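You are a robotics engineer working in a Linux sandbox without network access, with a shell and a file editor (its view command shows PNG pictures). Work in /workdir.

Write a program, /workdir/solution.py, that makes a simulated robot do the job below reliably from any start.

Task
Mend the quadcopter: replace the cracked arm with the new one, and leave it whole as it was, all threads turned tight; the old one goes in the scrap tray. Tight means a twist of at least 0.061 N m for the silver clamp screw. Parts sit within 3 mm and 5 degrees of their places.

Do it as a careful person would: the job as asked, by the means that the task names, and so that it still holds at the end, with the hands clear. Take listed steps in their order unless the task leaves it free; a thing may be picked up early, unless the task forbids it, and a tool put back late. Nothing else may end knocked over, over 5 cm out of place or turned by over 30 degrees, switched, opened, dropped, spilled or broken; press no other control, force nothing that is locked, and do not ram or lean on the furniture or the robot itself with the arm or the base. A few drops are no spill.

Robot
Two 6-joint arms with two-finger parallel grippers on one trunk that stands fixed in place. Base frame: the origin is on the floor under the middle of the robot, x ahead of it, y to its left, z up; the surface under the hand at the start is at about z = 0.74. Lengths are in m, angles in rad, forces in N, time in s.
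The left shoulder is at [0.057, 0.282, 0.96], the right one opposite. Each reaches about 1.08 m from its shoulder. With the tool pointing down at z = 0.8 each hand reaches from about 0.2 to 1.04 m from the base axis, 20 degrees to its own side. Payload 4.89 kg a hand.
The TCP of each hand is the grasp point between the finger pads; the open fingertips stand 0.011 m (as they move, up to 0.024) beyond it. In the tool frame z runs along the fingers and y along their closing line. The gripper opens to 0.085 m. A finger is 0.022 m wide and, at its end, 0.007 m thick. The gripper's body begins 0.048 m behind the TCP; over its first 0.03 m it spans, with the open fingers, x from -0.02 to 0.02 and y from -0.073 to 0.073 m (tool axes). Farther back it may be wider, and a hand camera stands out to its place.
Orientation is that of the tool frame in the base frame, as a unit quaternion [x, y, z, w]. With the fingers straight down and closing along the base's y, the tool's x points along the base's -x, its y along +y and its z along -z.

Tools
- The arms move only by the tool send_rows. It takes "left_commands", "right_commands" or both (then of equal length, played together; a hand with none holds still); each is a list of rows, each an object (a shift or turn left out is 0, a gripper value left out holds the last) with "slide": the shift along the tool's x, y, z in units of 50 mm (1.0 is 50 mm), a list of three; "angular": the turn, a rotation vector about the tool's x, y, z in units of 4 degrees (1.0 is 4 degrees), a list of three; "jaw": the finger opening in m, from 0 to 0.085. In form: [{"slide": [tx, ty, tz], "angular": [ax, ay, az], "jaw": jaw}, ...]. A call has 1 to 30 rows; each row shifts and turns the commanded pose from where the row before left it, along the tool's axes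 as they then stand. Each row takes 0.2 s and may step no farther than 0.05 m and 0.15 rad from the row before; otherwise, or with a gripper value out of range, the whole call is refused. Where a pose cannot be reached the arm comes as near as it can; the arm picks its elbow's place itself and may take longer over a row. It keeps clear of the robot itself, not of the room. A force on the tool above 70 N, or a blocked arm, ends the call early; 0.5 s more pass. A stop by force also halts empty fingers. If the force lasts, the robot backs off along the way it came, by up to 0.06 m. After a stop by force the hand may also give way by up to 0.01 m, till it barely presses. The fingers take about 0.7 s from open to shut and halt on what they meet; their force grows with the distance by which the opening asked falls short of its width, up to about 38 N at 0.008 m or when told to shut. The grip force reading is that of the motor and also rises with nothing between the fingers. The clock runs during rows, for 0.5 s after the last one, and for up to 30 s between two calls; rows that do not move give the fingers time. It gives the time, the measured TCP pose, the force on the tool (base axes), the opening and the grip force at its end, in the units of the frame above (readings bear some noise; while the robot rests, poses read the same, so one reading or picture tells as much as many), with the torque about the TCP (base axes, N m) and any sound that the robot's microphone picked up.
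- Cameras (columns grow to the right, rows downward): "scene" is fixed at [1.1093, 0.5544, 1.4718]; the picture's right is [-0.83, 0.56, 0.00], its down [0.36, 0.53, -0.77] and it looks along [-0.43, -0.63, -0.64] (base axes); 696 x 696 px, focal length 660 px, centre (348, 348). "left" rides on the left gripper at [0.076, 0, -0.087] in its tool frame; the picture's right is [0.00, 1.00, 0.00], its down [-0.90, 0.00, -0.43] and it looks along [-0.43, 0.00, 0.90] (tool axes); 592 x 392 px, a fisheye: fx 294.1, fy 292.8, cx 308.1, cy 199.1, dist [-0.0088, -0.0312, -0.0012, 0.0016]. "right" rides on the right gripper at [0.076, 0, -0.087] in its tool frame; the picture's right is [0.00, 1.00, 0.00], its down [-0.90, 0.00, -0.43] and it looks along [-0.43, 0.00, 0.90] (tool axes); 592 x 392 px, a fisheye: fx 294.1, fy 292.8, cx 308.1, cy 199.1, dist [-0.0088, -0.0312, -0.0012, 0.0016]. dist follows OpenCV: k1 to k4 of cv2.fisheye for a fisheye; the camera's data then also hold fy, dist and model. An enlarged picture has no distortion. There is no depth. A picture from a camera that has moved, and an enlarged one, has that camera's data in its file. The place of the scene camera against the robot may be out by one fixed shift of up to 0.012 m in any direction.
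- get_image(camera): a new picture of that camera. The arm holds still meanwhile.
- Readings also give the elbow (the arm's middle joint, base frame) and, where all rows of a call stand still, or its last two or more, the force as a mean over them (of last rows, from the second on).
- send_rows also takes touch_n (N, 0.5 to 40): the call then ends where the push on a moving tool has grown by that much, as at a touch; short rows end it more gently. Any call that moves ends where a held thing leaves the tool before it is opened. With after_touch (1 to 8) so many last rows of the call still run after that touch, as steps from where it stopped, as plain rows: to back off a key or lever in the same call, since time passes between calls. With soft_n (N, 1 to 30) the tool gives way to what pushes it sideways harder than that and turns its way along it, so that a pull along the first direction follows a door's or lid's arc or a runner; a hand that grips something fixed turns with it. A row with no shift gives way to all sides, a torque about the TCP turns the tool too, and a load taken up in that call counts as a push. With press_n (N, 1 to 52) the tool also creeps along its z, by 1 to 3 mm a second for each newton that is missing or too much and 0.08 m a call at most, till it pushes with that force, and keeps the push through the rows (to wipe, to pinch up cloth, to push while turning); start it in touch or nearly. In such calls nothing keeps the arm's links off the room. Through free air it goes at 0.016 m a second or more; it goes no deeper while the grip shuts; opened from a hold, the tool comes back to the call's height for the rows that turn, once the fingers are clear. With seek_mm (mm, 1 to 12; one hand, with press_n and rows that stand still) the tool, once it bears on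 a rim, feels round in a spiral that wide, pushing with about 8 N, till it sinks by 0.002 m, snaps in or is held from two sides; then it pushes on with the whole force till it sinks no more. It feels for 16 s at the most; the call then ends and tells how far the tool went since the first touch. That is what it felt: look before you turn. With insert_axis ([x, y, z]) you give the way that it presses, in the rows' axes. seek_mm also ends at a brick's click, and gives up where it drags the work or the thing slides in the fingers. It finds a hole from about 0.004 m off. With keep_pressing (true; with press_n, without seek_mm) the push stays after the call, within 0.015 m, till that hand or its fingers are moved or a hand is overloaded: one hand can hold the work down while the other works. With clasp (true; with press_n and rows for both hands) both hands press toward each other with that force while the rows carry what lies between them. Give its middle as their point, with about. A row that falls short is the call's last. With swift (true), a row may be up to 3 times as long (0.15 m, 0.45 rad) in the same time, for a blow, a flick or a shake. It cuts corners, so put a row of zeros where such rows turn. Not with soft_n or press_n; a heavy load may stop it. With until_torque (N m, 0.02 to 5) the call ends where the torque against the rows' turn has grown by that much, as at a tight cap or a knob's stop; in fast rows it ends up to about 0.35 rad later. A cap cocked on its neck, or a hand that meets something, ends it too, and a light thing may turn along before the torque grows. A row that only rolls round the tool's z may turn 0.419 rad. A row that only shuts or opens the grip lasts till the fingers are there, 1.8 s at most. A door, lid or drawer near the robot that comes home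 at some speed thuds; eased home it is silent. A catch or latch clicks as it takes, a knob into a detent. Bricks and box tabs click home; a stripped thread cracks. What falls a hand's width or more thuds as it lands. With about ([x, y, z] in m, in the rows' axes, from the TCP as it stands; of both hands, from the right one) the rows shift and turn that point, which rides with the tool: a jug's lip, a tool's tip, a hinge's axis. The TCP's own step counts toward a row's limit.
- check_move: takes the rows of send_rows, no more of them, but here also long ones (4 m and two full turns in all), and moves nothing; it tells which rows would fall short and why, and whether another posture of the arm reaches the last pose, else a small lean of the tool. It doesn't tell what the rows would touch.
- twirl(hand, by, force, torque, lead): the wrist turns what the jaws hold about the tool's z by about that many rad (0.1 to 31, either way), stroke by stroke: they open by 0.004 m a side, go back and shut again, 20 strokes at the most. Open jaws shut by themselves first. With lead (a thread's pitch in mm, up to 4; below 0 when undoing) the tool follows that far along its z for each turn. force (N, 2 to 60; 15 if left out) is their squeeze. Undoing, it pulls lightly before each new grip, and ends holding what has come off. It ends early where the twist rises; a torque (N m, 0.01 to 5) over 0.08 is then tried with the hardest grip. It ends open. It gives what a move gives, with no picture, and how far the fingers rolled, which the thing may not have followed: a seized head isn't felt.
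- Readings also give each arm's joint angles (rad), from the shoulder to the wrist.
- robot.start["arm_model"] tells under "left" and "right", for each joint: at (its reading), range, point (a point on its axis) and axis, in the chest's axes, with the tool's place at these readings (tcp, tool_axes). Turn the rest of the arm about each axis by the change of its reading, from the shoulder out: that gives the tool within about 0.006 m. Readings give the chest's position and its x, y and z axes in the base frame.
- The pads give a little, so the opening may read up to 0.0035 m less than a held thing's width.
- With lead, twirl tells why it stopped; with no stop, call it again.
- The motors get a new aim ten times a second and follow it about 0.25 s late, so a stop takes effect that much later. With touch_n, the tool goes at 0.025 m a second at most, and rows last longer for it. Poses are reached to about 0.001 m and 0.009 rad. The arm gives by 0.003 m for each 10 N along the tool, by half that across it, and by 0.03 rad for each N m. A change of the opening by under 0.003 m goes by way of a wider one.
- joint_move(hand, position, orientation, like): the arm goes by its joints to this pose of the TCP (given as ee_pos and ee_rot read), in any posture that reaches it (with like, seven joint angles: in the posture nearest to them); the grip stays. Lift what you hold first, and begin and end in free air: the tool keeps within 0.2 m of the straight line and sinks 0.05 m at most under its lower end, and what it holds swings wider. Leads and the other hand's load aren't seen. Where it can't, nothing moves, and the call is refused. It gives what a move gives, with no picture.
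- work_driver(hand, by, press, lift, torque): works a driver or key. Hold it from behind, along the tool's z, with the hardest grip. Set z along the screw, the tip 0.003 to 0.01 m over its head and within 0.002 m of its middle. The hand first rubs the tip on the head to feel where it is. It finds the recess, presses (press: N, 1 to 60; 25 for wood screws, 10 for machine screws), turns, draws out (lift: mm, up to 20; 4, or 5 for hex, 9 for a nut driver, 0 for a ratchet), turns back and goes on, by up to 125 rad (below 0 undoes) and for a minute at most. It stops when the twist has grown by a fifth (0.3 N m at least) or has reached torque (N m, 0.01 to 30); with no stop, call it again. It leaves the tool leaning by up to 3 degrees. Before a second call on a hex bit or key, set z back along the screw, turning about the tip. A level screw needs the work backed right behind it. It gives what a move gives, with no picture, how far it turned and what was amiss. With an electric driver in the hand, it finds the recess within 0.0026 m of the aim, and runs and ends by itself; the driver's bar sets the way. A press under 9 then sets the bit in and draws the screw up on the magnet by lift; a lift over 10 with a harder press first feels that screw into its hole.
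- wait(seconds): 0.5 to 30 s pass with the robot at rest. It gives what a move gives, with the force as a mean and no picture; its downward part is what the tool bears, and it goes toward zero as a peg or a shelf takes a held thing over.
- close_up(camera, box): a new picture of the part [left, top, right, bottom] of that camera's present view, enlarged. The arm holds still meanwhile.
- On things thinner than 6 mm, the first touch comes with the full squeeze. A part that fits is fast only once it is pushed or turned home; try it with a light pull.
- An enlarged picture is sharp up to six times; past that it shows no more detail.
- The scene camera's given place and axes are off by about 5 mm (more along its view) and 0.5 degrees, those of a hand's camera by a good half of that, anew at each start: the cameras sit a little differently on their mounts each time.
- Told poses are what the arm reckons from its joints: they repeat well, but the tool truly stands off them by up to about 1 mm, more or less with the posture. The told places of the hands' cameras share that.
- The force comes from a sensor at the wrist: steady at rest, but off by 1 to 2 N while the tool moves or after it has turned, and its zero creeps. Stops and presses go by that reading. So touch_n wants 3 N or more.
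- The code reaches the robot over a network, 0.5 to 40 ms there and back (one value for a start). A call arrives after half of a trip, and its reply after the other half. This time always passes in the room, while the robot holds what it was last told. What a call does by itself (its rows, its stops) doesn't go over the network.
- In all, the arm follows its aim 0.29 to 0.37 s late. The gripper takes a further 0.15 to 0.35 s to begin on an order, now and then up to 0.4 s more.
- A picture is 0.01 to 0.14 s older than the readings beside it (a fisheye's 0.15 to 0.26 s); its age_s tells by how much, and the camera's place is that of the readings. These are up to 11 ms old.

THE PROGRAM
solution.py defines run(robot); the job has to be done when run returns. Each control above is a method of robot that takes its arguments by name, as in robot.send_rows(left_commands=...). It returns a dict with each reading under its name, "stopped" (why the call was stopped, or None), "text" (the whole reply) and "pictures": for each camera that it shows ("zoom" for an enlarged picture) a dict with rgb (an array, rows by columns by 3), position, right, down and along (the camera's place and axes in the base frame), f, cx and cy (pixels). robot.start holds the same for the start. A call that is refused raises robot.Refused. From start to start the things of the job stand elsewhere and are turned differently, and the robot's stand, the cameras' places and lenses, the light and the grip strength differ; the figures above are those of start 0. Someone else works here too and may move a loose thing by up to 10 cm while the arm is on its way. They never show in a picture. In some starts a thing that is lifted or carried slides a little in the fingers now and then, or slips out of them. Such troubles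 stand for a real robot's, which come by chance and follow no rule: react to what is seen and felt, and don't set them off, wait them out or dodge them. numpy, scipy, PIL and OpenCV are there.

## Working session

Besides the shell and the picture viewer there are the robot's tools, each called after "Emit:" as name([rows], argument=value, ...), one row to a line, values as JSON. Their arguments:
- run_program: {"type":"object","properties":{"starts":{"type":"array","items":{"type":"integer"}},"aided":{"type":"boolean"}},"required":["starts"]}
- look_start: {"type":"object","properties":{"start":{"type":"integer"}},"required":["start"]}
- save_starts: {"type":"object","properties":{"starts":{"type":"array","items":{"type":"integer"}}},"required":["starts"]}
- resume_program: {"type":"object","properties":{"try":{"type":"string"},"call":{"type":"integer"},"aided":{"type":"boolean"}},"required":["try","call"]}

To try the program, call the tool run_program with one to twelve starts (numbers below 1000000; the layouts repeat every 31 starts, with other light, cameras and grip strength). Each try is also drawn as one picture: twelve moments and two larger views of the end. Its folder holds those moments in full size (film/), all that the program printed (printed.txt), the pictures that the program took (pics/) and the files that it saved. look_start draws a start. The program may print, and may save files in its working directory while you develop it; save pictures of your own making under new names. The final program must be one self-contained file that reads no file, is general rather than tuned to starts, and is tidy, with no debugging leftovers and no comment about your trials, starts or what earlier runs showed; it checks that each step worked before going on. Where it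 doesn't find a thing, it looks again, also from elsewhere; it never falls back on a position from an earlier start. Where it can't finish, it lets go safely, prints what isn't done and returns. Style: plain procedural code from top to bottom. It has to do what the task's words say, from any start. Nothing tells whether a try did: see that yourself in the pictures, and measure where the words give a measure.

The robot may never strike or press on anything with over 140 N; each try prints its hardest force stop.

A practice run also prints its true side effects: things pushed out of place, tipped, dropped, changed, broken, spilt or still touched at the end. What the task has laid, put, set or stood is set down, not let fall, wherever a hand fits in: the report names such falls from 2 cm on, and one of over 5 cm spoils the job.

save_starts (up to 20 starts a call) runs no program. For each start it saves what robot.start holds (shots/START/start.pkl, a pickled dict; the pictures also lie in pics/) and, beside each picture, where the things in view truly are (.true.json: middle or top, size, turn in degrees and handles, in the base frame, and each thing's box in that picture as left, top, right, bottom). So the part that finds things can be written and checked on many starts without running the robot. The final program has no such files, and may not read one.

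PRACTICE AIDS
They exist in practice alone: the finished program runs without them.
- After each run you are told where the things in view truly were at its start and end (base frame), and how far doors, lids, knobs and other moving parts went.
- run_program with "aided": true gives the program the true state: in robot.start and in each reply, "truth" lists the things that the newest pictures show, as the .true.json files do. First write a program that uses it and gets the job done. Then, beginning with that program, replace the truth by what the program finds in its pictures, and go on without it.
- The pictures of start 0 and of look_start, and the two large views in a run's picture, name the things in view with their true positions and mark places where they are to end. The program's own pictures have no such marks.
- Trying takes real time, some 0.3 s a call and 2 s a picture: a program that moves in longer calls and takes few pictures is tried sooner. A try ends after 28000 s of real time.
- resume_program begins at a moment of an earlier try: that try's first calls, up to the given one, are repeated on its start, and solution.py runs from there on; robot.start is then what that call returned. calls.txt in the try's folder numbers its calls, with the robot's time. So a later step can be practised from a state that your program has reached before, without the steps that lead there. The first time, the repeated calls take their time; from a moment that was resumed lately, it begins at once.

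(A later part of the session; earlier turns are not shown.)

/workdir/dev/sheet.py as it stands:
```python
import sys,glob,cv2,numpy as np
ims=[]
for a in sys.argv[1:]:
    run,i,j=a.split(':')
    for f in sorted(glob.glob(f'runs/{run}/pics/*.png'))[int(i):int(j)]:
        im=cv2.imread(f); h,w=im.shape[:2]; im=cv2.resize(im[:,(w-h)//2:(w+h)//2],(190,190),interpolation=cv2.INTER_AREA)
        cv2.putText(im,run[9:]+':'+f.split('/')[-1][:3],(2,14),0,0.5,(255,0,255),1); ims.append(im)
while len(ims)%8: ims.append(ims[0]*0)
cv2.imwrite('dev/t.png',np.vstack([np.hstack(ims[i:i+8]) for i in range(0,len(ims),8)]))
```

```bash
cd /workdir && cat solution.py | sed -n 420,830p
```

```text
            raise RuntimeError(f"the hand met something ({why})")
    return False


def move(bot, *goals, step=0.045, jaw=None, **options):
    rows, start = [], hand_pose(bot)
    for goal in goals:
        roll = wrist_roll(bot, goal) - wrist_roll(bot, start)
        if abs(roll) > 0.3:
            rows += roll_rows(roll)
            start = start @ turn(z=roll)
        rows += line_rows(start, goal, step)
        start = goal
    if jaw is not None:
        rows[0]["jaw"] = jaw
    touched = send(bot, rows + REST, **options)
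    if bot.now["stopped"] and not touched:
        return move(bot, *goals, step=step, jaw=jaw, **options)
    return touched


def raised(pose, by):
    return shift(z=by) @ pose


def at_height(pose, height):
    return raised(pose, height - pose[2, 3])


def travel(bot, goal, jaw=None):
    """Moves to a pose over the top of the things on the table."""
    clear = bot.table + CLEAR_HEIGHT
    tops = [reachable(bot, at_height(pose, clear)) for pose in (hand_pose(bot), goal) if pose[2, 3] < clear]
    return move(bot, *tops, goal, jaw=jaw)


def arrive(bot, goal, step=0.02, jaw=None):
    """Moves straight to a pose and makes up for what the arm falls short."""
    for _ in range(3):
        move(bot, goal, step=step, jaw=jaw)
        if distance(hand_pose(bot), goal) < 0.35 * MM:
            break


def lower(bot, goal, force=3):
    """Goes gently toward a pose. Tells whether it touched on the way."""
    return move(bot, goal, step=2.5 * MM, touch_n=force)


def rise(bot, by, step=0.015):
    return move(bot, reachable(bot, raised(hand_pose(bot), by)), step=step)


def set_jaw(bot, opening):
    send(bot, [{"jaw": opening}])


def holds(bot):
    return reading(bot, "finger_force") > 5 and reading(bot, "width") > 2 * MM


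def grips(bot, width):
    return holds(bot) and abs(reading(bot, "width") - width) < 2 * MM


def lifts_freely(bot, by, pull):
    """Lifts what is held a little, and puts it back if the quadcopter hangs on it with that pull."""
    send(bot, 2 * REST)
    start, before = hand_pose(bot), reading(bot, "ft_force")[2]
    send(bot, line_rows(start, raised(start, by), 2 * MM) + 3 * REST)
    if before - reading(bot, "ft_force")[2] < pull:
        return True
    move(bot, start, step=2 * MM)
    return False


# ---------------------------------------------------------------- looking

def snap(bot):
    """The hand camera's whole picture."""
    bot.lens = develop(bot.robot.get_image(camera=bot.hand)["pictures"][bot.hand], bot.mount)
    bot.camera = between(hand_pose(bot), bot.lens["pose"])
    return bot.lens


def zoom(bot, pose, shape, margin=0.015):
    """An enlarged picture from the hand camera of where a shape is expected."""
    low, high = shape[:, :3].min(0), shape[:, :3].max(0)
    middle = carry(pose, (low + high) / 2)
    lens = dict(bot.lens, pose=hand_pose(bot) @ bot.camera)
    limits = np.array(lens["log"].shape[1::-1])
    half = lens["f"] * (np.linalg.norm(high - low) / 2 + margin) / np.linalg.norm(middle - lens["pose"][:3, 3])
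    half = int(np.clip(half, 48, limits.min() // 2))
    x, y = np.clip(project(lens, middle), half, limits - half).astype(int).tolist()
    reply = bot.robot.close_up(camera=bot.hand, box=[x - half, y - half, x + half, y + half])
    return develop(reply["pictures"]["zoom"], bot.mount)


def measure(bot, shape, guess, reach, swing, **play):
    return fit(zoom(bot, guess, shape, reach + 0.006), shape, guess, reach, swing, **play)


def survey(bot, place):
    """Takes a picture from high over a place on the table."""
    spot = np.array([place[0], place[1], bot.table])
    travel(bot, reachable(bot, rolled_to(bot, shift(*spot + SURVEY_HEIGHT * UP), 0), spot))
    return snap(bot)


def known_colours(bot):
    """Where the quadcopter and the filled tray show the colours that loose parts are known by."""
    if bot.seat is None:
        return {}
    known = carry(bot.seat, four_times(spots(range(-50, 101, 15), [5], 0))[22:])
    if bot.filled_tray is not None:
        known = np.vstack([known, carry(bot.filled_tray, spots(range(-72, 73, 24), [0, 26], 15))])
    return {"red": known, "orange": known, "green": np.vstack([known, carry(bot.seat, spots([-20, -5, 10], [5], 0))])}


def sightings(bot, picture, ways, around, radius):
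    """The poses and ways in which a thing may lie in a picture, the likeliest first."""
    found = []
    for lie in ways:
        pose = search(picture, lie.look, raised(lie.resting, bot.table), around, radius, known_colours(bot))
        if pose is not None and (lie.resting[2, 3] <= SEAT_HEIGHT or distance(pose, bot.seat) < 0.05):
            found.append((pose, lie))
    return sorted(found, key=lambda pair: -likeness(picture, pair[1].look, pair[0]))


def likely_places(bot, ways, near):
    """Where to look for a thing: where it was, where the scene camera sees it, then all over the table."""
    if near is not None:
        yield near[:3, 3]
    for places in ([(0.5, 0.25), (0.5, 0.0)], [(0.5, -0.25), (0.75, -0.25)], [(0.8, 0.0), (0.8, 0.25)]):
        scene = develop(bot.robot.get_image(camera="scene")["pictures"]["scene"])
        yield from [pose[:3, 3] for pose, _ in sightings(bot, scene, ways, (0.65, 0.0), 0.55)[:1]]
        yield from places


def both_ways(pose, lie):
    """A pose and the one turned end for end about the thing's coloured mark, which looks much the same."""
    mark = lie.look[0][2].mean(0)
    return [pose, pose @ shift(*mark) @ turn(z=np.pi) @ shift(*-mark)]


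def locate(bot, name, near=None):
    """Finds a thing by its colours from high up, and makes sure of it by its outline. Gives its pose and way."""
    best, best_score = None, 0.05
    for place in likely_places(bot, WAYS[name], near):
        for radius in (0.3, 0.2, 0.15):
            seen = sightings(bot, survey(bot, place), WAYS[name], place, radius)
            if not seen or np.linalg.norm(seen[0][0][:2, 3] - place[:2]) < 0.07:
                break
            place = seen[0][0][:3, 3]
        for guess, lie in seen[:3]:
            if likeness(bot.lens, lie.look, guess) < best_score:
                break
            picture = zoom(bot, guess, lie.shape, 0.035)
            for start in both_ways(guess, lie):
                pose, share = fit(picture, lie.shape, start, 0.012, 0.15, **lie.play)
                score = share * max(likeness(view, lie.look, pose) for view in (bot.lens, picture))
                if score > best_score:
                    best, best_score = (pose, lie), score
        if best_score > 0.2:
            break
    if best is None:
        raise RuntimeError(f"the {name} was not found")
    return best


# ---------------------------------------------------------------- the quadcopter

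HEAD_TOP = 16 * MM
PART_WIDTH = 16 * MM


def stow_hand(bot, hand):
    working, bot.hand = bot.hand, hand
    move(bot, shift(0.35, 0.55 if hand == "left" else -0.55, bot.table + SURVEY_HEIGHT))
    bot.hand = working


def suits(hand, seat):
    roll, spare, _ = posture(hand, raised(seat, 0.06))
    return abs(roll) < WRIST_LIMIT and spare > 0.012


def calibrate_camera(bot):
    """Looks at the clamp from all round to learn how the camera sits on its mount."""
    views = []
    marks = spots([-21, 21], [10], 11)
    for roll, ahead, height in ((0, 0.02, 0.12), (0, 0, 0.06), (2.1, 0, 0.06), (-2.1, 0, 0.06), (-2.8, 0.07, 0.07)):
        move(bot, reachable(bot, rolled_to(bot, raised(bot.seat, height), roll) @ shift(ahead)), jaw=0.06)
        picture = zoom(bot, bot.seat, SCREWED_CLAMP, 0.02)
        guesses = [raised(bot.seat, z) for z in (-0.006, 0, 0.006)]
        pose, share = best_fit(picture, SCREWED_CLAMP, guesses, 0.014, 0.03, rise=0.01)
        if share > 0.5:
            views.append((picture, project(picture, carry(pose, marks))))
    if len(views) < 4:
        return False

    def unpack(values):
        return (nudge(np.eye(4), values[:6] * np.repeat([0.003, 0.005], 3)),
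                bot.seat @ shift(*values[6:9] * 0.01) @ turn(z=values[9] * 0.1))

    def errors(values):
        mount, seat = unpack(values)
        misses = [(project(dict(picture, pose=picture["pose"] @ mount), carry(seat, marks)) - pixels) / picture["f"]
                  for picture, pixels in views]
        return np.r_[np.ravel(misses) / 0.001, values]

    solution = least_squares(errors, np.zeros(10))
    if np.abs(solution.fun[:-10]).max() > 6:
        return False
    mount, bot.seat = unpack(solution.x)
    bot.mount = bot.mount @ mount
    return True


def feel_height(bot):
    """Touches a screw's head, since pictures alone mix up the height of the camera and of the work."""
    head = reachable(bot, bot.seat @ shift(SCREWS[0] * MM, 0, HEAD_TOP + FINGERTIP))
    move(bot, raised(head, 0.016), jaw=0.003)
    if not lower(bot, raised(head, -0.014)):
        return False
    error = hand_pose(bot)[2, 3] - head[2, 3]
    camera = hand_pose(bot) @ bot.camera
    bot.mount = bot.mount @ between(camera, raised(camera, error))
    bot.seat = raised(bot.seat, error)
    bot.table = bot.seat[2, 3] - SEAT_HEIGHT
    rise(bot, 0.02)
    return True


def find_cracked_arm(bot):
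    stow_hand(bot, "right")
    for _ in range(3):
        bot.seat = None
        bot.seat, _ = locate(bot, "quadcopter")
        if bot.hand == "left" and not suits("left", bot.seat) and suits("right", bot.seat):
            stow_hand(bot, "left")
            bot.hand, bot.mount = "right", np.eye(4)
        elif calibrate_camera(bot) and feel_height(bot):
            return
    raise RuntimeError("the clamp could not be measured")


def measure_seat(bot, shape):
    """Measures the seat anew, as the quadcopter has some play on its board. Tells whether it was seen."""
    seat, share = measure(bot, shape, bot.seat, 0.004, 0.04)
    if share < 0.45:
        move(bot, reachable(bot, bot.seat @ shift(0.09, 0, 0.09)), step=0.02)
        seat, share = measure(bot, shape, bot.seat, 0.02, 0.25)
    if share < 0.45:
        return False
    bot.seat = at_height(seat, bot.seat[2, 3])
    return True


def look_at_clamp(bot):
    travel_near(bot, reachable(bot, bot.seat @ shift(0.03, 0, 0.065)))
    if not measure_seat(bot, np.vstack([RAILS, CLAMP])):
        raise RuntimeError("the clamp is no longer in its place")


def travel_near(bot, goal, jaw=None):
    """Goes straight to a pose close by, else over the top."""
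    (move if distance(hand_pose(bot), goal) < 0.08 else travel)(bot, goal, jaw=jaw)


# ---------------------------------------------------------------- the screws

HEAD_WIDTH = 7.7 * MM
HEAD_OPENING = 13.5 * MM
STROKE = 5.7
LEAD = 0.8 * MM / (2 * np.pi)
TIGHT = 0.075


def straddle(bot, x):
    """Puts the open fingertips on either side of a screw's head. Gives that pose."""
    for _ in range(3):
        look_at_clamp(bot)
        head = rolled_to(bot, bot.seat @ shift(x * MM, 0, HEAD_TOP - 4 * MM + FINGERTIP), 0)
        arrive(bot, raised(head, 0.018), jaw=HEAD_OPENING)
        lower(bot, head)
        if hand_pose(bot)[2, 3] - head[2, 3] < 2 * MM:
            return head
        rise(bot, 0.02)
    raise RuntimeError("the fingers do not get round a screw's head")


def stroke(bot, head, start, angle, pace=0.41, **options):
    """Takes the head with the wrist rolled to start and turns it, following its thread."""
    send(bot, [{"jaw": HEAD_OPENING}] + roll_rows(start - wrist_roll(bot, hand_pose(bot))))
    climb = LEAD * angle
    rows = line_rows(hand_pose(bot), raised(head, max(0, -climb)) @ turn(z=start)) + [{"jaw": 0.0}]
    if options:
        send(bot, rows)
        rows = []
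    half = roll_rows(angle / 2, pace)
    follow = line_rows(head, raised(head, climb))
    return send(bot, rows + (half + follow if angle > 0 else follow + half) + half, **options)


def leave_screw(bot):
    set_jaw(bot, HEAD_OPENING)
    rise(bot, 0.02)


def undo_screw(bot, x, strokes):
    head = straddle(bot, x)
    for _ in range(strokes + 4):
        stroke(bot, head, -STROKE / 2, STROKE)
        if grips(bot, HEAD_WIDTH):
            strokes -= 1
            head = raised(head, 0.3 * MM)
            if strokes <= 0 and lifts_freely(bot, 4 * MM, 1.8):
                rise(bot, -3 * MM)
                leave_screw(bot)
                return
    raise RuntimeError("a screw does not come free")


def feels_tight(bot, head):
    """Tries the twist in short strokes, allowing for how the sensor drifts as the wrist rolls."""
    idle = []
    for angle in (-0.8, 0.7):
        send(bot, [{"jaw": HEAD_OPENING}] + roll_rows(angle - wrist_roll(bot, hand_pose(bot))))
        idle.append(reading(bot, "ft_torque")[2])
    drift = (idle[0] - idle[1]) / 1.5
    limit = float(TIGHT + max(0.6 * drift, 0.1 * drift))
    return any(stroke(bot, head, start, -0.7, 0.09, until_torque=limit) and grips(bot, HEAD_WIDTH)
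               for start in (0.7, 0.35, 0.0))


def drive_screw(bot, x, strokes):
    """Turns a screw in until the fingertips slip on its head. Tells whether it then feels tight."""
    head = straddle(bot, x)
    for _ in range(strokes):
        stroke(bot, head, STROKE / 2, -STROKE)
    tight = feels_tight(bot, head)
    leave_screw(bot)
    return tight


def head_is_down(bot, x):
    """Looks at a head from the side, where one that stood high would seem to be off its hole."""
    move(bot, raised(hand_pose(bot), 0.008), jaw=0.06, step=0.001)
    picture = zoom(bot, bot.seat, CLAMP)
    clamp, _ = fit(picture, CLAMP, bot.seat, 0.004, 0.04)
    head, share = fit(picture, HEADS[x], clamp, 0.004, 0)
    return share > 0.4 and distance(head, clamp) < 1 * MM


def undo_screws(bot, strokes=5):
    for x in SCREWS:
        undo_screw(bot, x, strokes)


def tighten_screws(bot):
    tight = [any(drive_screw(bot, x, strokes) and head_is_down(bot, x) for strokes in (6, 3, 3)) for x in SCREWS[::-1]]
    if not all(tight):
        raise RuntimeError(f"{tight.count(False)} of the screws did not prove tight")


# ---------------------------------------------------------------- handling parts

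def front(bot, side=0.0):
    """A place on the table in front of the seat."""
    return rolled_to(bot, bot.seat @ shift(0.2, side, -SEAT_HEIGHT), 0)


def crosswise(bot, pose):
    return min(pose @ turn(z=np.pi / 2), pose @ turn(z=-np.pi / 2), key=lambda at: abs(wrist_roll(bot, at)))


def take(bot, grip, width, room=5 * MM):
    """Comes in along the fingers and shuts them if they get there. Tells whether they hold that width."""
    arrive(bot, grip @ shift(z=0.032), jaw=width + room)
    lower(bot, grip)
    if distance(hand_pose(bot), grip) < 5 * MM:
        set_jaw(bot, 0.0)
    return grips(bot, width)


def set_down(bot, pose):
    """Lowers what is held until it touches, at about that pose of the hand."""
    if not lower(bot, raised(pose, -0.02)) and holds(bot):
        raise RuntimeError("there is nothing to set the part down on")


def release(bot, by=0.04):
    if holds(bot):
        bot.near = hand_pose(bot)
    set_jaw(bot, min(0.085, float(reading(bot, "width")) + 0.01))
    rise(bot, by)


def swing_upright(bot, lying, upright, point, side, width):
    """Takes a part that lies on its side at a point of it, with the hand aslant, and stands it upright."""
    aslant = shift(*np.array(point) * [MM, side * MM, MM]) @ turn(x=-0.96 * side) @ turn(z=np.pi / 2 * side)
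    grip, down = (pose @ aslant @ shift(z=FINGERTIP) for pose in (lying, upright))
    move(bot, raised(grip @ shift(z=0.04), 0.05), jaw=width + 0.014)
    if take(bot, grip, width, 0.014):
        rise(bot, 0.03, step=0.008)
        send(bot, line_rows(hand_pose(bot), raised(down, 0.025), 0.008) + REST)
        if holds(bot):
            set_down(bot, down)
    release(bot, 0.06)
```

```bash
cd /workdir && cat solution.py | sed -n 830,1218p
```

```text
def in_hand(bot, shape, held, slants=(0.0,)):
    """Measures how a held part sits in the hand; None if it isn't there."""
    if not grips(bot, PART_WIDTH):
        return None
    hand = hand_pose(bot)
    picture = zoom(bot, hand @ held, shape)
    pads = hand @ shift(z=4 * MM - FINGERTIP)
    guesses = [pads @ turn(y=slant) @ between(pads, hand @ held) for slant in slants]
    pose, share = best_fit(picture, shape, guesses, 0.008, 0.02, rise=0.002, pitch=0.05)
    return between(hand, pose) if share > 0.35 else None


def lower_onto_pin(bot, held):
    """Lowers a held part onto the seat, feeling round a little if it catches. Gives the gap that is left."""
    home = bot.seat @ np.linalg.inv(held)
    for x, y in ((0, 0), (0.6, 0), (-0.6, 0), (0, 0.6), (0, -0.6), (0, 0)):
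        aim = home @ shift(x * MM, y * MM)
        arrive(bot, raised(aim, 0.016), step=0.008)
        lower(bot, raised(aim, -0.004), force=5)
        gap = hand_pose(bot)[2, 3] - home[2, 3]
        if gap < 2 * MM or not grips(bot, PART_WIDTH):
            break
    return gap


def is_seated(bot, shape):
    measure_seat(bot, FILLED_SEAT)
    pose, share = measure(bot, shape, bot.seat, 0.004, 0.1, rise=0.003, pitch=0.01)
    off = between(bot.seat, pose)
    return share > 0.5 and np.linalg.norm(off[:3, 3]) < 2.5 * MM and np.linalg.norm(rotvec(off)) < 0.06


# ---------------------------------------------------------------- the clamp

CLAMP_GRIP = shift(z=4 * MM + FINGERTIP)
CLAMP_LENGTH = 42 * MM


def carry_clamp(bot, goal):
    """Carries the clamp to over a pose, just high enough for its screws. Tells whether it is still held."""
    height = (raised(bot.seat, 0.025) @ CLAMP_GRIP)[2, 3]
    for pose, step in ((hand_pose(bot), 0.006), (reachable(bot, goal), 0.012)):
        if holds(bot):
            move(bot, at_height(pose, height), step=step)
    return holds(bot)


def park_clamp(bot, goal):
    if carry_clamp(bot, goal):
        set_down(bot, reachable(bot, goal))
    release(bot)


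def move_by_ends(bot, clamp, place):
    """Brings a loose clamp to a place, for which the fingers need no room beside it. Gives where it is then."""
    grip = crosswise(bot, clamp @ shift(y=-7.5 * MM * np.sign(between(clamp, bot.seat)[1, 3])) @ CLAMP_GRIP)
    move(bot, raised(grip, 0.06))
    if take(bot, grip, CLAMP_LENGTH):
        park_clamp(bot, place @ between(clamp, grip))
        return place
    release(bot)
    return clamp


def take_clamp(bot, clamp):
    """Tells whether the fingers got the clamp across its middle. If they found no room, moves it to where there is."""
    if take(bot, reachable(bot, clamp @ CLAMP_GRIP), PART_WIDTH):
        return True
    release(bot)
    if distance(clamp, bot.seat) > 0.015:
        move_by_ends(bot, clamp, bot.spot)
    return False


def head_side(picture, clamp):
    """The side of a tipped clamp with the screws' heads, which shine in stripes along them and have no ribs."""
    def stripes(y, *across):
        points = spots(np.r_[-17:-8.9:0.5, 9:17.1:0.5], y + np.linspace(-1.5, 1.5, 13), 10)[::2]
        pixels, beside = (project(picture, carry(pose, points)) for pose in (clamp, clamp @ shift(*across)))
        return contrast(picture, pixels[None], beside - pixels, np.zeros_like(points)).mean()

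    return np.sign(max(np.r_[-22:-7, 8:23], key=lambda y: stripes(y, 0.3 * MM, 0) - stripes(y, 0, 0.3 * MM)))


def stand_clamp_up(bot, clamp, heads):
    """Brings a tipped clamp to a free place or, if it lies there, stands it up. Gives where it is then."""
    place = front(bot, 0.12 * bot.free_side)
    place = rolled_to(bot, place, 2.9 * round(wrist_roll(bot, bot.seat) / np.pi))
    if distance(clamp, place) > 0.04:
        return move_by_ends(bot, clamp, place)
    lying = clamp @ shift(0, -5.5 * MM * heads, 8 * MM) @ turn(x=-np.pi / 2 * heads)
    swing_upright(bot, lying, place, (0, -0.7, 10), -heads, CLAMP_LENGTH)
    return place


def find_clamp(bot, clamp):
    """Measures the clamp where it should be, else looks for it. Keeps its ends the same way round."""
    enough = 0.6
    for _ in range(8):
        clamp = clamp if between(bot.seat, clamp)[0, 0] > 0 else clamp @ turn(z=np.pi)
        travel_near(bot, reachable(bot, at_height(clamp @ shift(0.03), bot.table + 0.095)))
        picture = zoom(bot, clamp, CLAMP)
        guesses = [at_height(clamp, bot.table + z) for z in (0, BOARD_HEIGHT, SEAT_HEIGHT, SEAT_HEIGHT + 0.008)]
        upright, share = best_fit(picture, CLAMP, guesses, 0.01, 0.2, rise=0.003)
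        tipped, tipped_share = best_fit(picture, TIPPED_CLAMP, guesses[:2], 0.01, 0.2, rise=0.001)
        if tipped_share > max(share, 0.6):
            clamp, enough = stand_clamp_up(bot, tipped, head_side(picture, tipped)), 0.6
        elif share > enough:
            return upright
        else:
            clamp, enough = locate(bot, "clamp", bot.near)[0], 0.3
    raise RuntimeError("the clamp does not stand upright")


def set_clamp_aside(bot):
    """Stands the clamp, with its screws in it, on the freer side of the arm."""
    def spot(side):
        return bot.seat @ shift(0, 0.07 * side, BOARD_HEIGHT - SEAT_HEIGHT)

    move(bot, reachable(bot, bot.seat @ shift(0.04, 0, 0.1)))
    picture, room = snap(bot), spots(range(-30, 31, 10), [0, 10, 20, 30], 0)
    bot.free_side = min((-1, 1), key=lambda side: coverage(picture, "dark", carry(spot(side), room)))
    bot.spot = spot(bot.free_side)
    look_at_clamp(bot)
    clamp = bot.seat
    for _ in range(5):
        if take_clamp(bot, clamp) and (distance(clamp, bot.seat) > 0.01 or lifts_freely(bot, 8 * MM, 3.5)):
            park_clamp(bot, bot.spot @ CLAMP_GRIP)
            clamp = bot.spot
        elif holds(bot):
            release(bot)
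            undo_screws(bot, 1)
        clamp = find_clamp(bot, clamp)
        if distance(clamp, bot.spot) < 0.025:
            return
    raise RuntimeError("the clamp could not be set aside")


def put_clamp_back(bot):
    clamp = bot.spot
    for _ in range(6):
        clamp = find_clamp(bot, clamp)
        if take_clamp(bot, clamp) and carry_clamp(bot, bot.seat):
            held = in_hand(bot, CLAMP, np.linalg.inv(CLAMP_GRIP))
            if held is None:
                park_clamp(bot, bot.spot @ CLAMP_GRIP)
                continue
            lower_onto_pin(bot, held)
            clamp = bot.seat
        release(bot)
        travel_near(bot, reachable(bot, bot.seat @ shift(0.03, 0, 0.065)))
        if is_seated(bot, CLAMP):
            return
    raise RuntimeError("the clamp does not sit on the arm")


# ---------------------------------------------------------------- the arms

ARM_GRIP_HEIGHT = FINGERTIP - 10 * MM
ARM_LYING = shift(-41 * MM, 0, 8.6 * MM) @ turn(y=-0.105)
ARM_ENDS = np.array([[-25, 0, -6], [90, 0, -18], [90, 0, 34], [90, 14, 0], [90, -14, 0]]) * MM
MOTOR_WIDTH = 28 * MM
OVER_SEAT = 0.046
OVER_MOTORS = 0.07
OVER_TRAY = 0.115  # leaves room for the arm's heavy end to swing down in the fingers


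def arm_grips(bot, picture, arm, lie):
    """Poses and openings of the hand for a loose arm: across its plate where there is room, else at an end."""
    def crowding(x):
        beside = carry(arm, spots(range(x - 12, x + 13, 4), [12, 16, 20], 0))
        wider = carry(arm, spots(range(x - 18, x + 19, 6), [20, 28, 36], 0))
        beside[:, 2], wider[:, 2] = bot.table + 0.012, bot.table + 0.03
        return (coverage(picture, "wood", beside) + coverage(picture, "green", beside)
                + coverage(picture, "red", wider) + abs(x - 45) / 1000)

    def across(x):
        return shift(x * MM, 0, ARM_GRIP_HEIGHT), 0.028 if lie.angle else 0.024

    first = min((36, 45, 51, 57), key=crowding)
    motor = shift(*carry(arm_rolled(lie.angle), np.array([0.09, 0, 0.014])) + (FINGERTIP - 0.008) * UP)
    motor = between(arm, crosswise(bot, arm @ motor))
    return [across(first), across(57 if first < 50 else 36), (motor, MOTOR_WIDTH + 0.014), across(-10)]


def look_at_arm(bot, arm, lie):
    travel(bot, reachable(bot, arm @ shift(0.08, 0, 0.1)), jaw=0.024)
    picture = zoom(bot, arm, lie.shape)
    return (picture, *best_fit(picture, lie.shape, both_ways(arm, lie), 0.01, 0.08, **lie.play))


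def lift_clear(bot, arm):
    """Lifts a loose arm a little, drawing it out lengthwise if its root is caught. Tells whether it came free."""
    lifts = 3 if distance(arm, bot.seat) < 0.05 else 1
    for _ in range(lifts + 3):
        if not (lifts and holds(bot)):
            break
        if lifts_freely(bot, 8 * MM, 2.9 + reading(bot, "ft_force")[2]):
            lifts -= 1
        else:
            lower(bot, shift(*0.012 * arm[:2, 0], 1 * MM) @ hand_pose(bot), force=5)
    return holds(bot) and not lifts


def pick_arm(bot, arm, lie):
    """Picks up a loose arm. Gives how it sits in the hand, or None if the fingers did not get it."""
    bot.near = arm
    picture, arm, share = look_at_arm(bot, arm, lie)
    if share * likeness(picture, lie.look, arm) < 0.02:
        return None
    for along, opening in arm_grips(bot, picture, arm, lie):
        move(bot, reachable(bot, arm @ along) @ shift(z=0.075), jaw=opening)
        move(bot, reachable(bot, arm @ along) @ shift(z=0.04), step=0.02, touch_n=8)
        arm, share = measure(bot, lie.shape, arm, 0.005, 0.04, **lie.play)
        if share < (0.15 if lie.angle else 0.35):
            break
        grip = reachable(bot, arm @ along)
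        arrive(bot, grip @ shift(z=0.036))
        if lower(bot, grip):
            rise(bot, 0.5 * MM)
        if between(grip, hand_pose(bot))[2, 3] < 6 * MM:
            set_jaw(bot, 0.0)
            held = between(hand_pose(bot), arm)
            bot.load = carry(held @ arm_rolled(lie.angle), ARM_ENDS)
            if lift_clear(bot, arm):
                rise(bot, 0.02 if between(bot.seat, grip)[0, 3] > 0.03 else 0.07, step=0.006)
                return held
            release(bot)
            break
        move(bot, grip @ shift(z=0.075), step=0.02)
    return None


def clearance(bot, pose):
    """How high the held arm's lowest end is over the table at a pose of the hand."""
    return carry(pose, bot.load)[:, 2].min() - bot.table


def carry_arm(bot, goal, height, onward_height):
    """Carries the held arm to over a pose, turning it in front of the quadcopter. Tells whether it is still held."""
    start, ahead = hand_pose(bot), front(bot)[:3, 3]
    for pose, level in ((start, height), (shift(*ahead - start[:3, 3]) @ start, height),
                        (shift(*ahead - goal[:3, 3]) @ goal, onward_height), (goal, onward_height)):
        for _ in range(3):
            pose = reachable(bot, raised(pose, level - clearance(bot, pose)))
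        if holds(bot):
            move(bot, pose, step=0.03)
    return holds(bot)


def lay_down(bot, place, held, height):
    down = reachable(bot, place @ np.linalg.inv(held))
    if carry_arm(bot, down, height, height):
        set_down(bot, down)
        release(bot)


def lift_cracked_arm(bot):
    along = shift(45 * MM, 0, ARM_GRIP_HEIGHT)
    for _ in range(3):
        travel_near(bot, raised(bot.seat @ along, 0.045))
        measure_seat(bot, FILLED_SEAT)
        if take(bot, bot.seat @ along, PART_WIDTH, 0.01) and all(lifts_freely(bot, 9 * MM, 3.5) for _ in range(2)):
            bot.load = carry(np.linalg.inv(along), ARM_ENDS)
            return np.linalg.inv(along)
        release(bot)
    raise RuntimeError("the cracked arm does not come out")


def find_tray(bot, near):
    tray, _ = locate(bot, "scrap tray", near)
    return min(tray, tray @ turn(z=np.pi), key=lambda pose: abs(wrist_roll(bot, pose)))


def tray_is_at(bot, tray):
    """Whether the tray shows just inside where its rim should be, where the hand does not hide that."""
    ahead = carry(between(hand_pose(bot), tray), TRAY[:, :3])[:, 0]
    rim = TRAY[np.argsort(np.abs(ahead + 0.03))[:30], None]
    inside = np.array([carry(tray, rim[..., :3] - inset * MM * rim[..., 3:6]) for inset in range(0, 21, 4)])
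    return coverage(snap(bot), "red", inside).max(0).mean() > 0.7


def lay_in_tray(bot, tray, held):
    """Lays the held arm in the tray, or out of the way if the tray is not seen and felt to be under it."""
    down = reachable(bot, raised(tray, 4 * MM) @ ARM_LYING @ np.linalg.inv(held))
    if carry_arm(bot, down, OVER_MOTORS, OVER_TRAY) and tray_is_at(bot, tray):
        set_down(bot, down)
        if clearance(bot, hand_pose(bot)) < 0.02:
            release(bot, 0.06)
    if holds(bot):
        lay_down(bot, front(bot, -0.11 * np.sign(between(bot.seat, tray)[1, 3])) @ ARM_LYING, held, OVER_TRAY)


def lies_in(tray, arm):
    return np.all(np.abs(carry(between(tray, arm), ARM_ENDS[:2])[:, :2]) < [0.094, 0.046])


def scrap_cracked_arm(bot):
    tray = find_tray(bot, None)
    held = lift_cracked_arm(bot)
    for _ in range(10):
        if holds(bot):
            lay_in_tray(bot, tray, held)
        tray = find_tray(bot, tray)
        seen = sightings(bot, bot.lens, WAYS["cracked arm"], tray[:3, 3], 0.15)
        arm, lie = seen[0] if seen and lies_in(tray, seen[0][0]) else locate(bot, "cracked arm", bot.near)
        if lies_in(tray, arm):
            bot.filled_tray = tray
            return
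        held = pick_arm(bot, arm, lie)
    raise RuntimeError("the cracked arm does not lie in the tray")


def stand_arm_up(bot, arm, lie):
    """Takes an arm that lies on its side by the motor and swings it onto its foot."""
    _, arm, share = look_at_arm(bot, arm, lie)
    if share > 0.3:
        lying = arm @ arm_rolled(np.clip(lie.angle, -1.6, 1.6))
        swing_upright(bot, lying, front(bot) @ ARM_LYING, (90, -4, 13), np.sign(lie.angle), MOTOR_WIDTH)


def seat_new_arm(bot, held):
    """Puts the held arm in the seat, if the fingers are clear of its root. Tells whether it sits there."""
    held = shift(held[0, 3], 0, held[2, 3]) @ turn(y=rotvec(held)[1])
    waiting = reachable(bot, bot.seat @ shift(0.05, 0, 0.028) @ np.linalg.inv(held))
    if held[0, 3] > -0.033 or not carry_arm(bot, waiting, OVER_SEAT, OVER_SEAT):
        return False
    move(bot, waiting, touch_n=6)
    measure_seat(bot, EMPTY_SEAT)
    held = in_hand(bot, ARM_ROOT, held, (0.0, -0.15, 0.15))
    if held is None or held[0, 3] > -0.033 or abs(rotvec(held)[1]) > 0.2:
        return False
    blocked = move(bot, raised(bot.seat, 0.022) @ np.linalg.inv(held), step=0.012, touch_n=6)
    if blocked or lower_onto_pin(bot, held) > 2 * MM:
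        return False
    release(bot)
    return is_seated(bot, ARM)


def fit_new_arm(bot):
    bot.near = aside = front(bot) @ ARM_LYING
    for _ in range(12):
        arm, lie = locate(bot, "new arm", bot.near)
        if 0 < abs(lie.angle) < 2 and distance(arm, aside) < 0.05 and abs(wrist_roll(bot, arm)) < 0.5:
            stand_arm_up(bot, arm, lie)
            continue
        held = pick_arm(bot, arm, lie)
        if grips(bot, PART_WIDTH) and abs(lie.angle) < 1 and seat_new_arm(bot, held):
            return
        if holds(bot):
            upside_down = abs(lie.angle) > 2 and reading(bot, "width") > 0.012
            lay_down(bot, aside @ turn(x=0.7 * upside_down), held, OVER_SEAT)
    raise RuntimeError("the new arm does not sit in its place")


# ---------------------------------------------------------------- the job

def let_go(bot):
    """Sets down whatever is held, opens the fingers and lifts the hand clear."""
    if holds(bot):
        lower(bot, at_height(hand_pose(bot), bot.table + FINGERTIP))
        set_jaw(bot, min(0.085, float(reading(bot, "width")) + 0.007))
    rise(bot, max(0.0, bot.table + 0.2 - hand_pose(bot)[2, 3]), step=0.03)


def run(robot):
    bot = SimpleNamespace(robot=robot, now=robot.start, hand="left", mount=np.eye(4), table=0.74, jolts=0,
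                          seat=None, spot=None, free_side=None, load=None, near=None, filled_tray=None)
    steps = [("find the cracked arm", find_cracked_arm),
             ("undo the screws", undo_screws),
             ("take off the clamp", set_clamp_aside),
             ("lay the cracked arm in the tray", scrap_cracked_arm),
             ("fit the new arm", fit_new_arm),
             ("put the clamp back", put_clamp_back),
             ("tighten the screws", tighten_screws)]
    for index, (_, step) in enumerate(steps):
        try:
            step(bot)
        except Exception as trouble:
            print(f"Stopped, as {trouble}. Not done: {', '.join(name for name, _ in steps[index:])}.")
            break
    else:
        print("The new arm is fitted, both screws are tight and the cracked arm lies in the tray.")
    try:
        let_go(bot)
    except (RuntimeError, robot.Refused) as trouble:
        print(f"The hand is not clear, as {trouble}.")
```

```bash
cd /workdir && python dev/sheet.py 041_start2033:14:54; ls runs/041_start2033 runs/041_start2033/pics | head -120; cut -c1-150 runs/041_start2033/calls.txt | sed -n 1,10p
```

```text
runs/041_start2033:
calls.txt
film
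film.png
pics
printed.txt
solution.py

runs/041_start2033/pics:
000_left.json
000_left.png
000_right.json
000_right.png
000_scene.json
000_scene.png
002_scene.json
002_scene.png
004_left.json
004_left.png
005_zoom.json
005_zoom.png
008_zoom.json
008_zoom.png
010_zoom.json
010_zoom.png
013_zoom.json
013_zoom.png
015_zoom.json
015_zoom.png
018_zoom.json
018_zoom.png
024_zoom.json
024_zoom.png
053_zoom.json
053_zoom.png
082_left.json
082_left.png
084_zoom.json
084_zoom.png
099_zoom.json
099_zoom.png
101_left.json
101_left.png
102_zoom.json
102_zoom.png
104_zoom.json
104_zoom.png
106_zoom.json
106_zoom.png
122_zoom.json
122_zoom.png
123_scene.json
123_scene.png
125_left.json
125_left.png
126_zoom.json
126_zoom.png
129_zoom.json
129_zoom.png
145_left.json
145_left.png
152_left.json
152_left.png
153_zoom.json
153_zoom.png
155_left.json
155_left.png
157_left.json
157_left.png
158_zoom.json
158_zoom.png
159_zoom.json
159_zoom.png
160_zoom.json
160_zoom.png
163_zoom.json
163_zoom.png
166_zoom.json
166_zoom.png
179_zoom.json
179_zoom.png
180_zoom.json
180_zoom.png
189_zoom.json
189_zoom.png
190_zoom.json
190_zoom.png
192_zoom.json
192_zoom.png
199_zoom.json
199_zoom.png
207_zoom.json
207_zoom.png
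208_zoom.json
208_zoom.png
210_zoom.json
210_zoom.png
239_zoom.json
239_zoom.png
241_zoom.json
241_zoom.png
269_zoom.json
269_zoom.png
1 3.6 s send_rows
2 3.6 s get_image
3 7.5 s send_rows
4 7.5 s get_image
5 8.9 s close_up
6 11.1 s send_rows
7 11.1 s close_up
8 12.7 s send_rows
9 12.7 s close_up
10 15.3 s send_rows
```

View /workdir/dev/t.png

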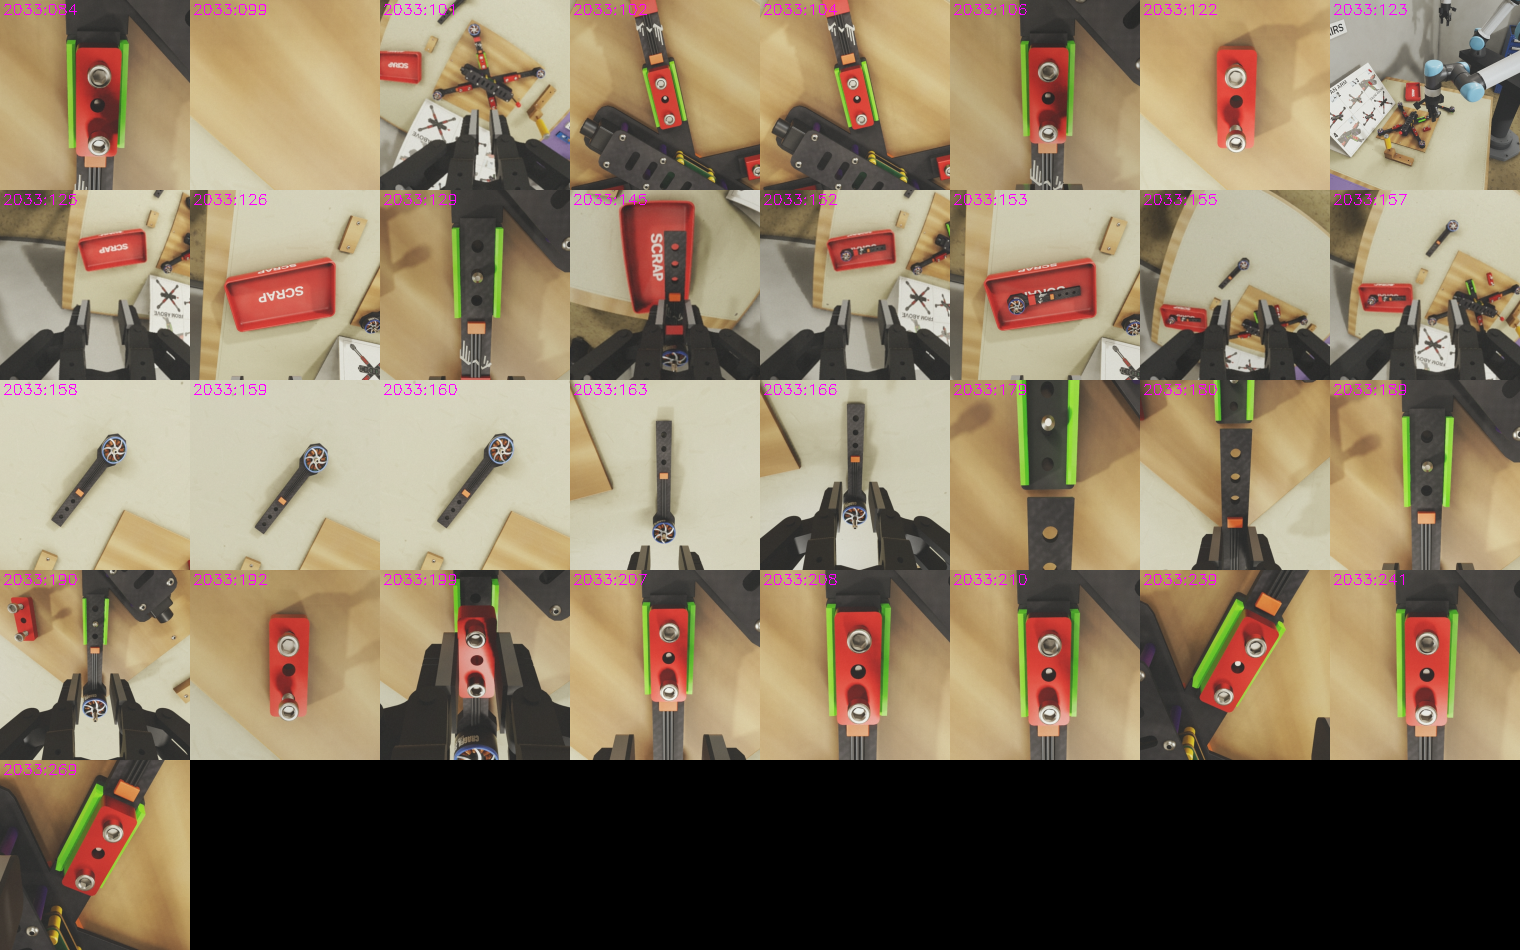

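View /workdir/runs/041_start2033/film.png

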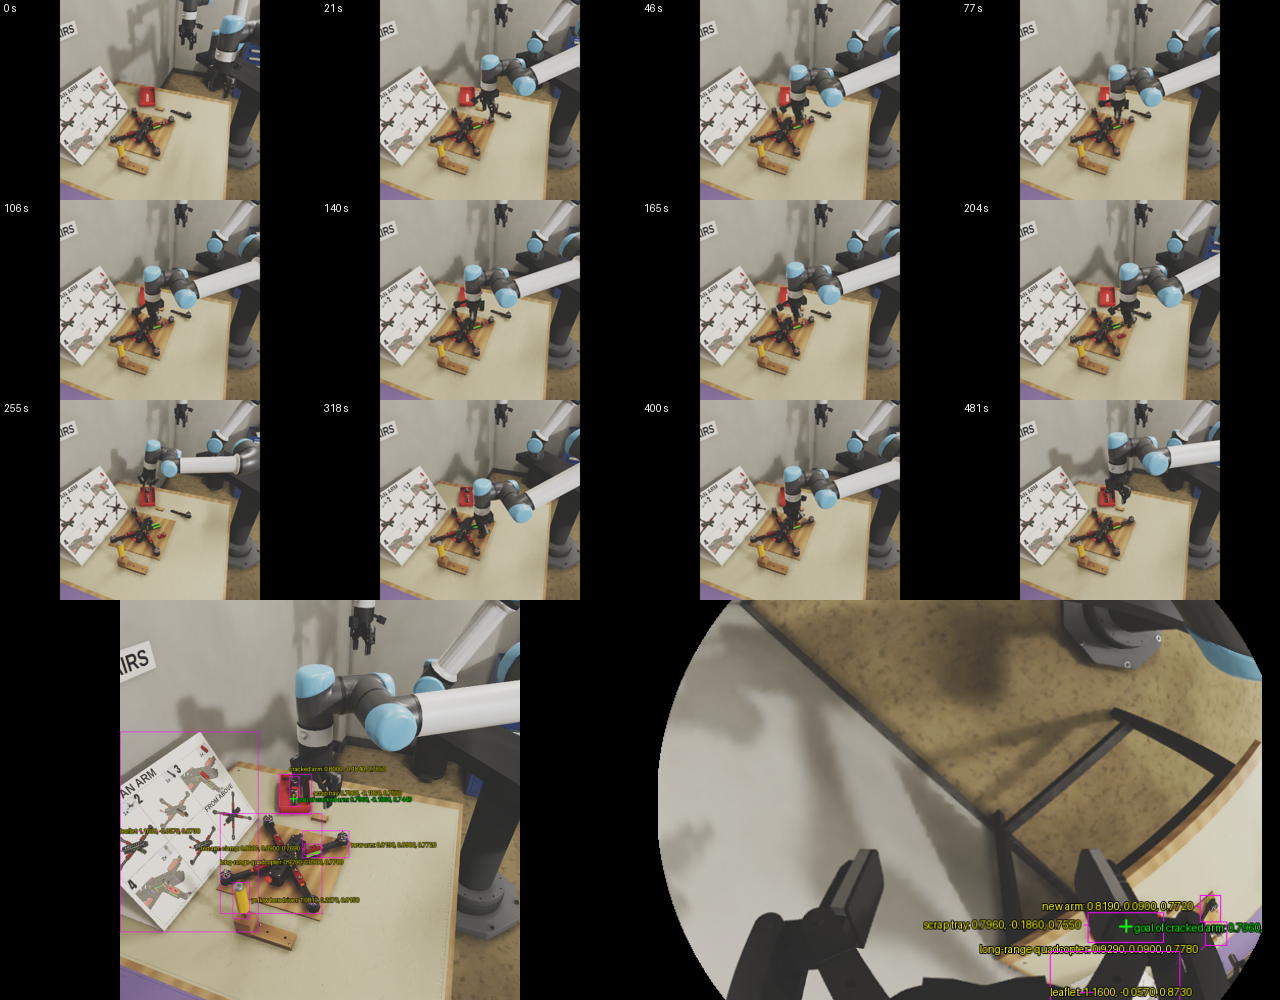

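```bash
cd /workdir && sed -n 70,95p runs/041_start2033/calls.txt; python dev/sheet.py 041_start2025:3:54
```

```text
70 159.3 s send_rows
71 161.8 s send_rows
72 163.8 s send_rows
73 165.0 s send_rows
74 166.2 s send_rows
75 167.8 s send_rows
76 169.2 s send_rows
77 169.2 s close_up
78 173.3 s send_rows
79 173.3 s get_image
80 173.9 s close_up
81 174.1 s close_up
82 178.0 s send_rows
83 178.0 s close_up
84 179.9 s send_rows
85 181.1 s send_rows
86 182.3 s send_rows
87 185.9 s send_rows
88 187.3 s send_rows
89 188.7 s send_rows
90 191.3 s send_rows
91 192.9 s send_rows
92 195.1 s send_rows
93 199.4 s send_rows
94 200.8 s send_rows
95 202.4 s send_rows
```

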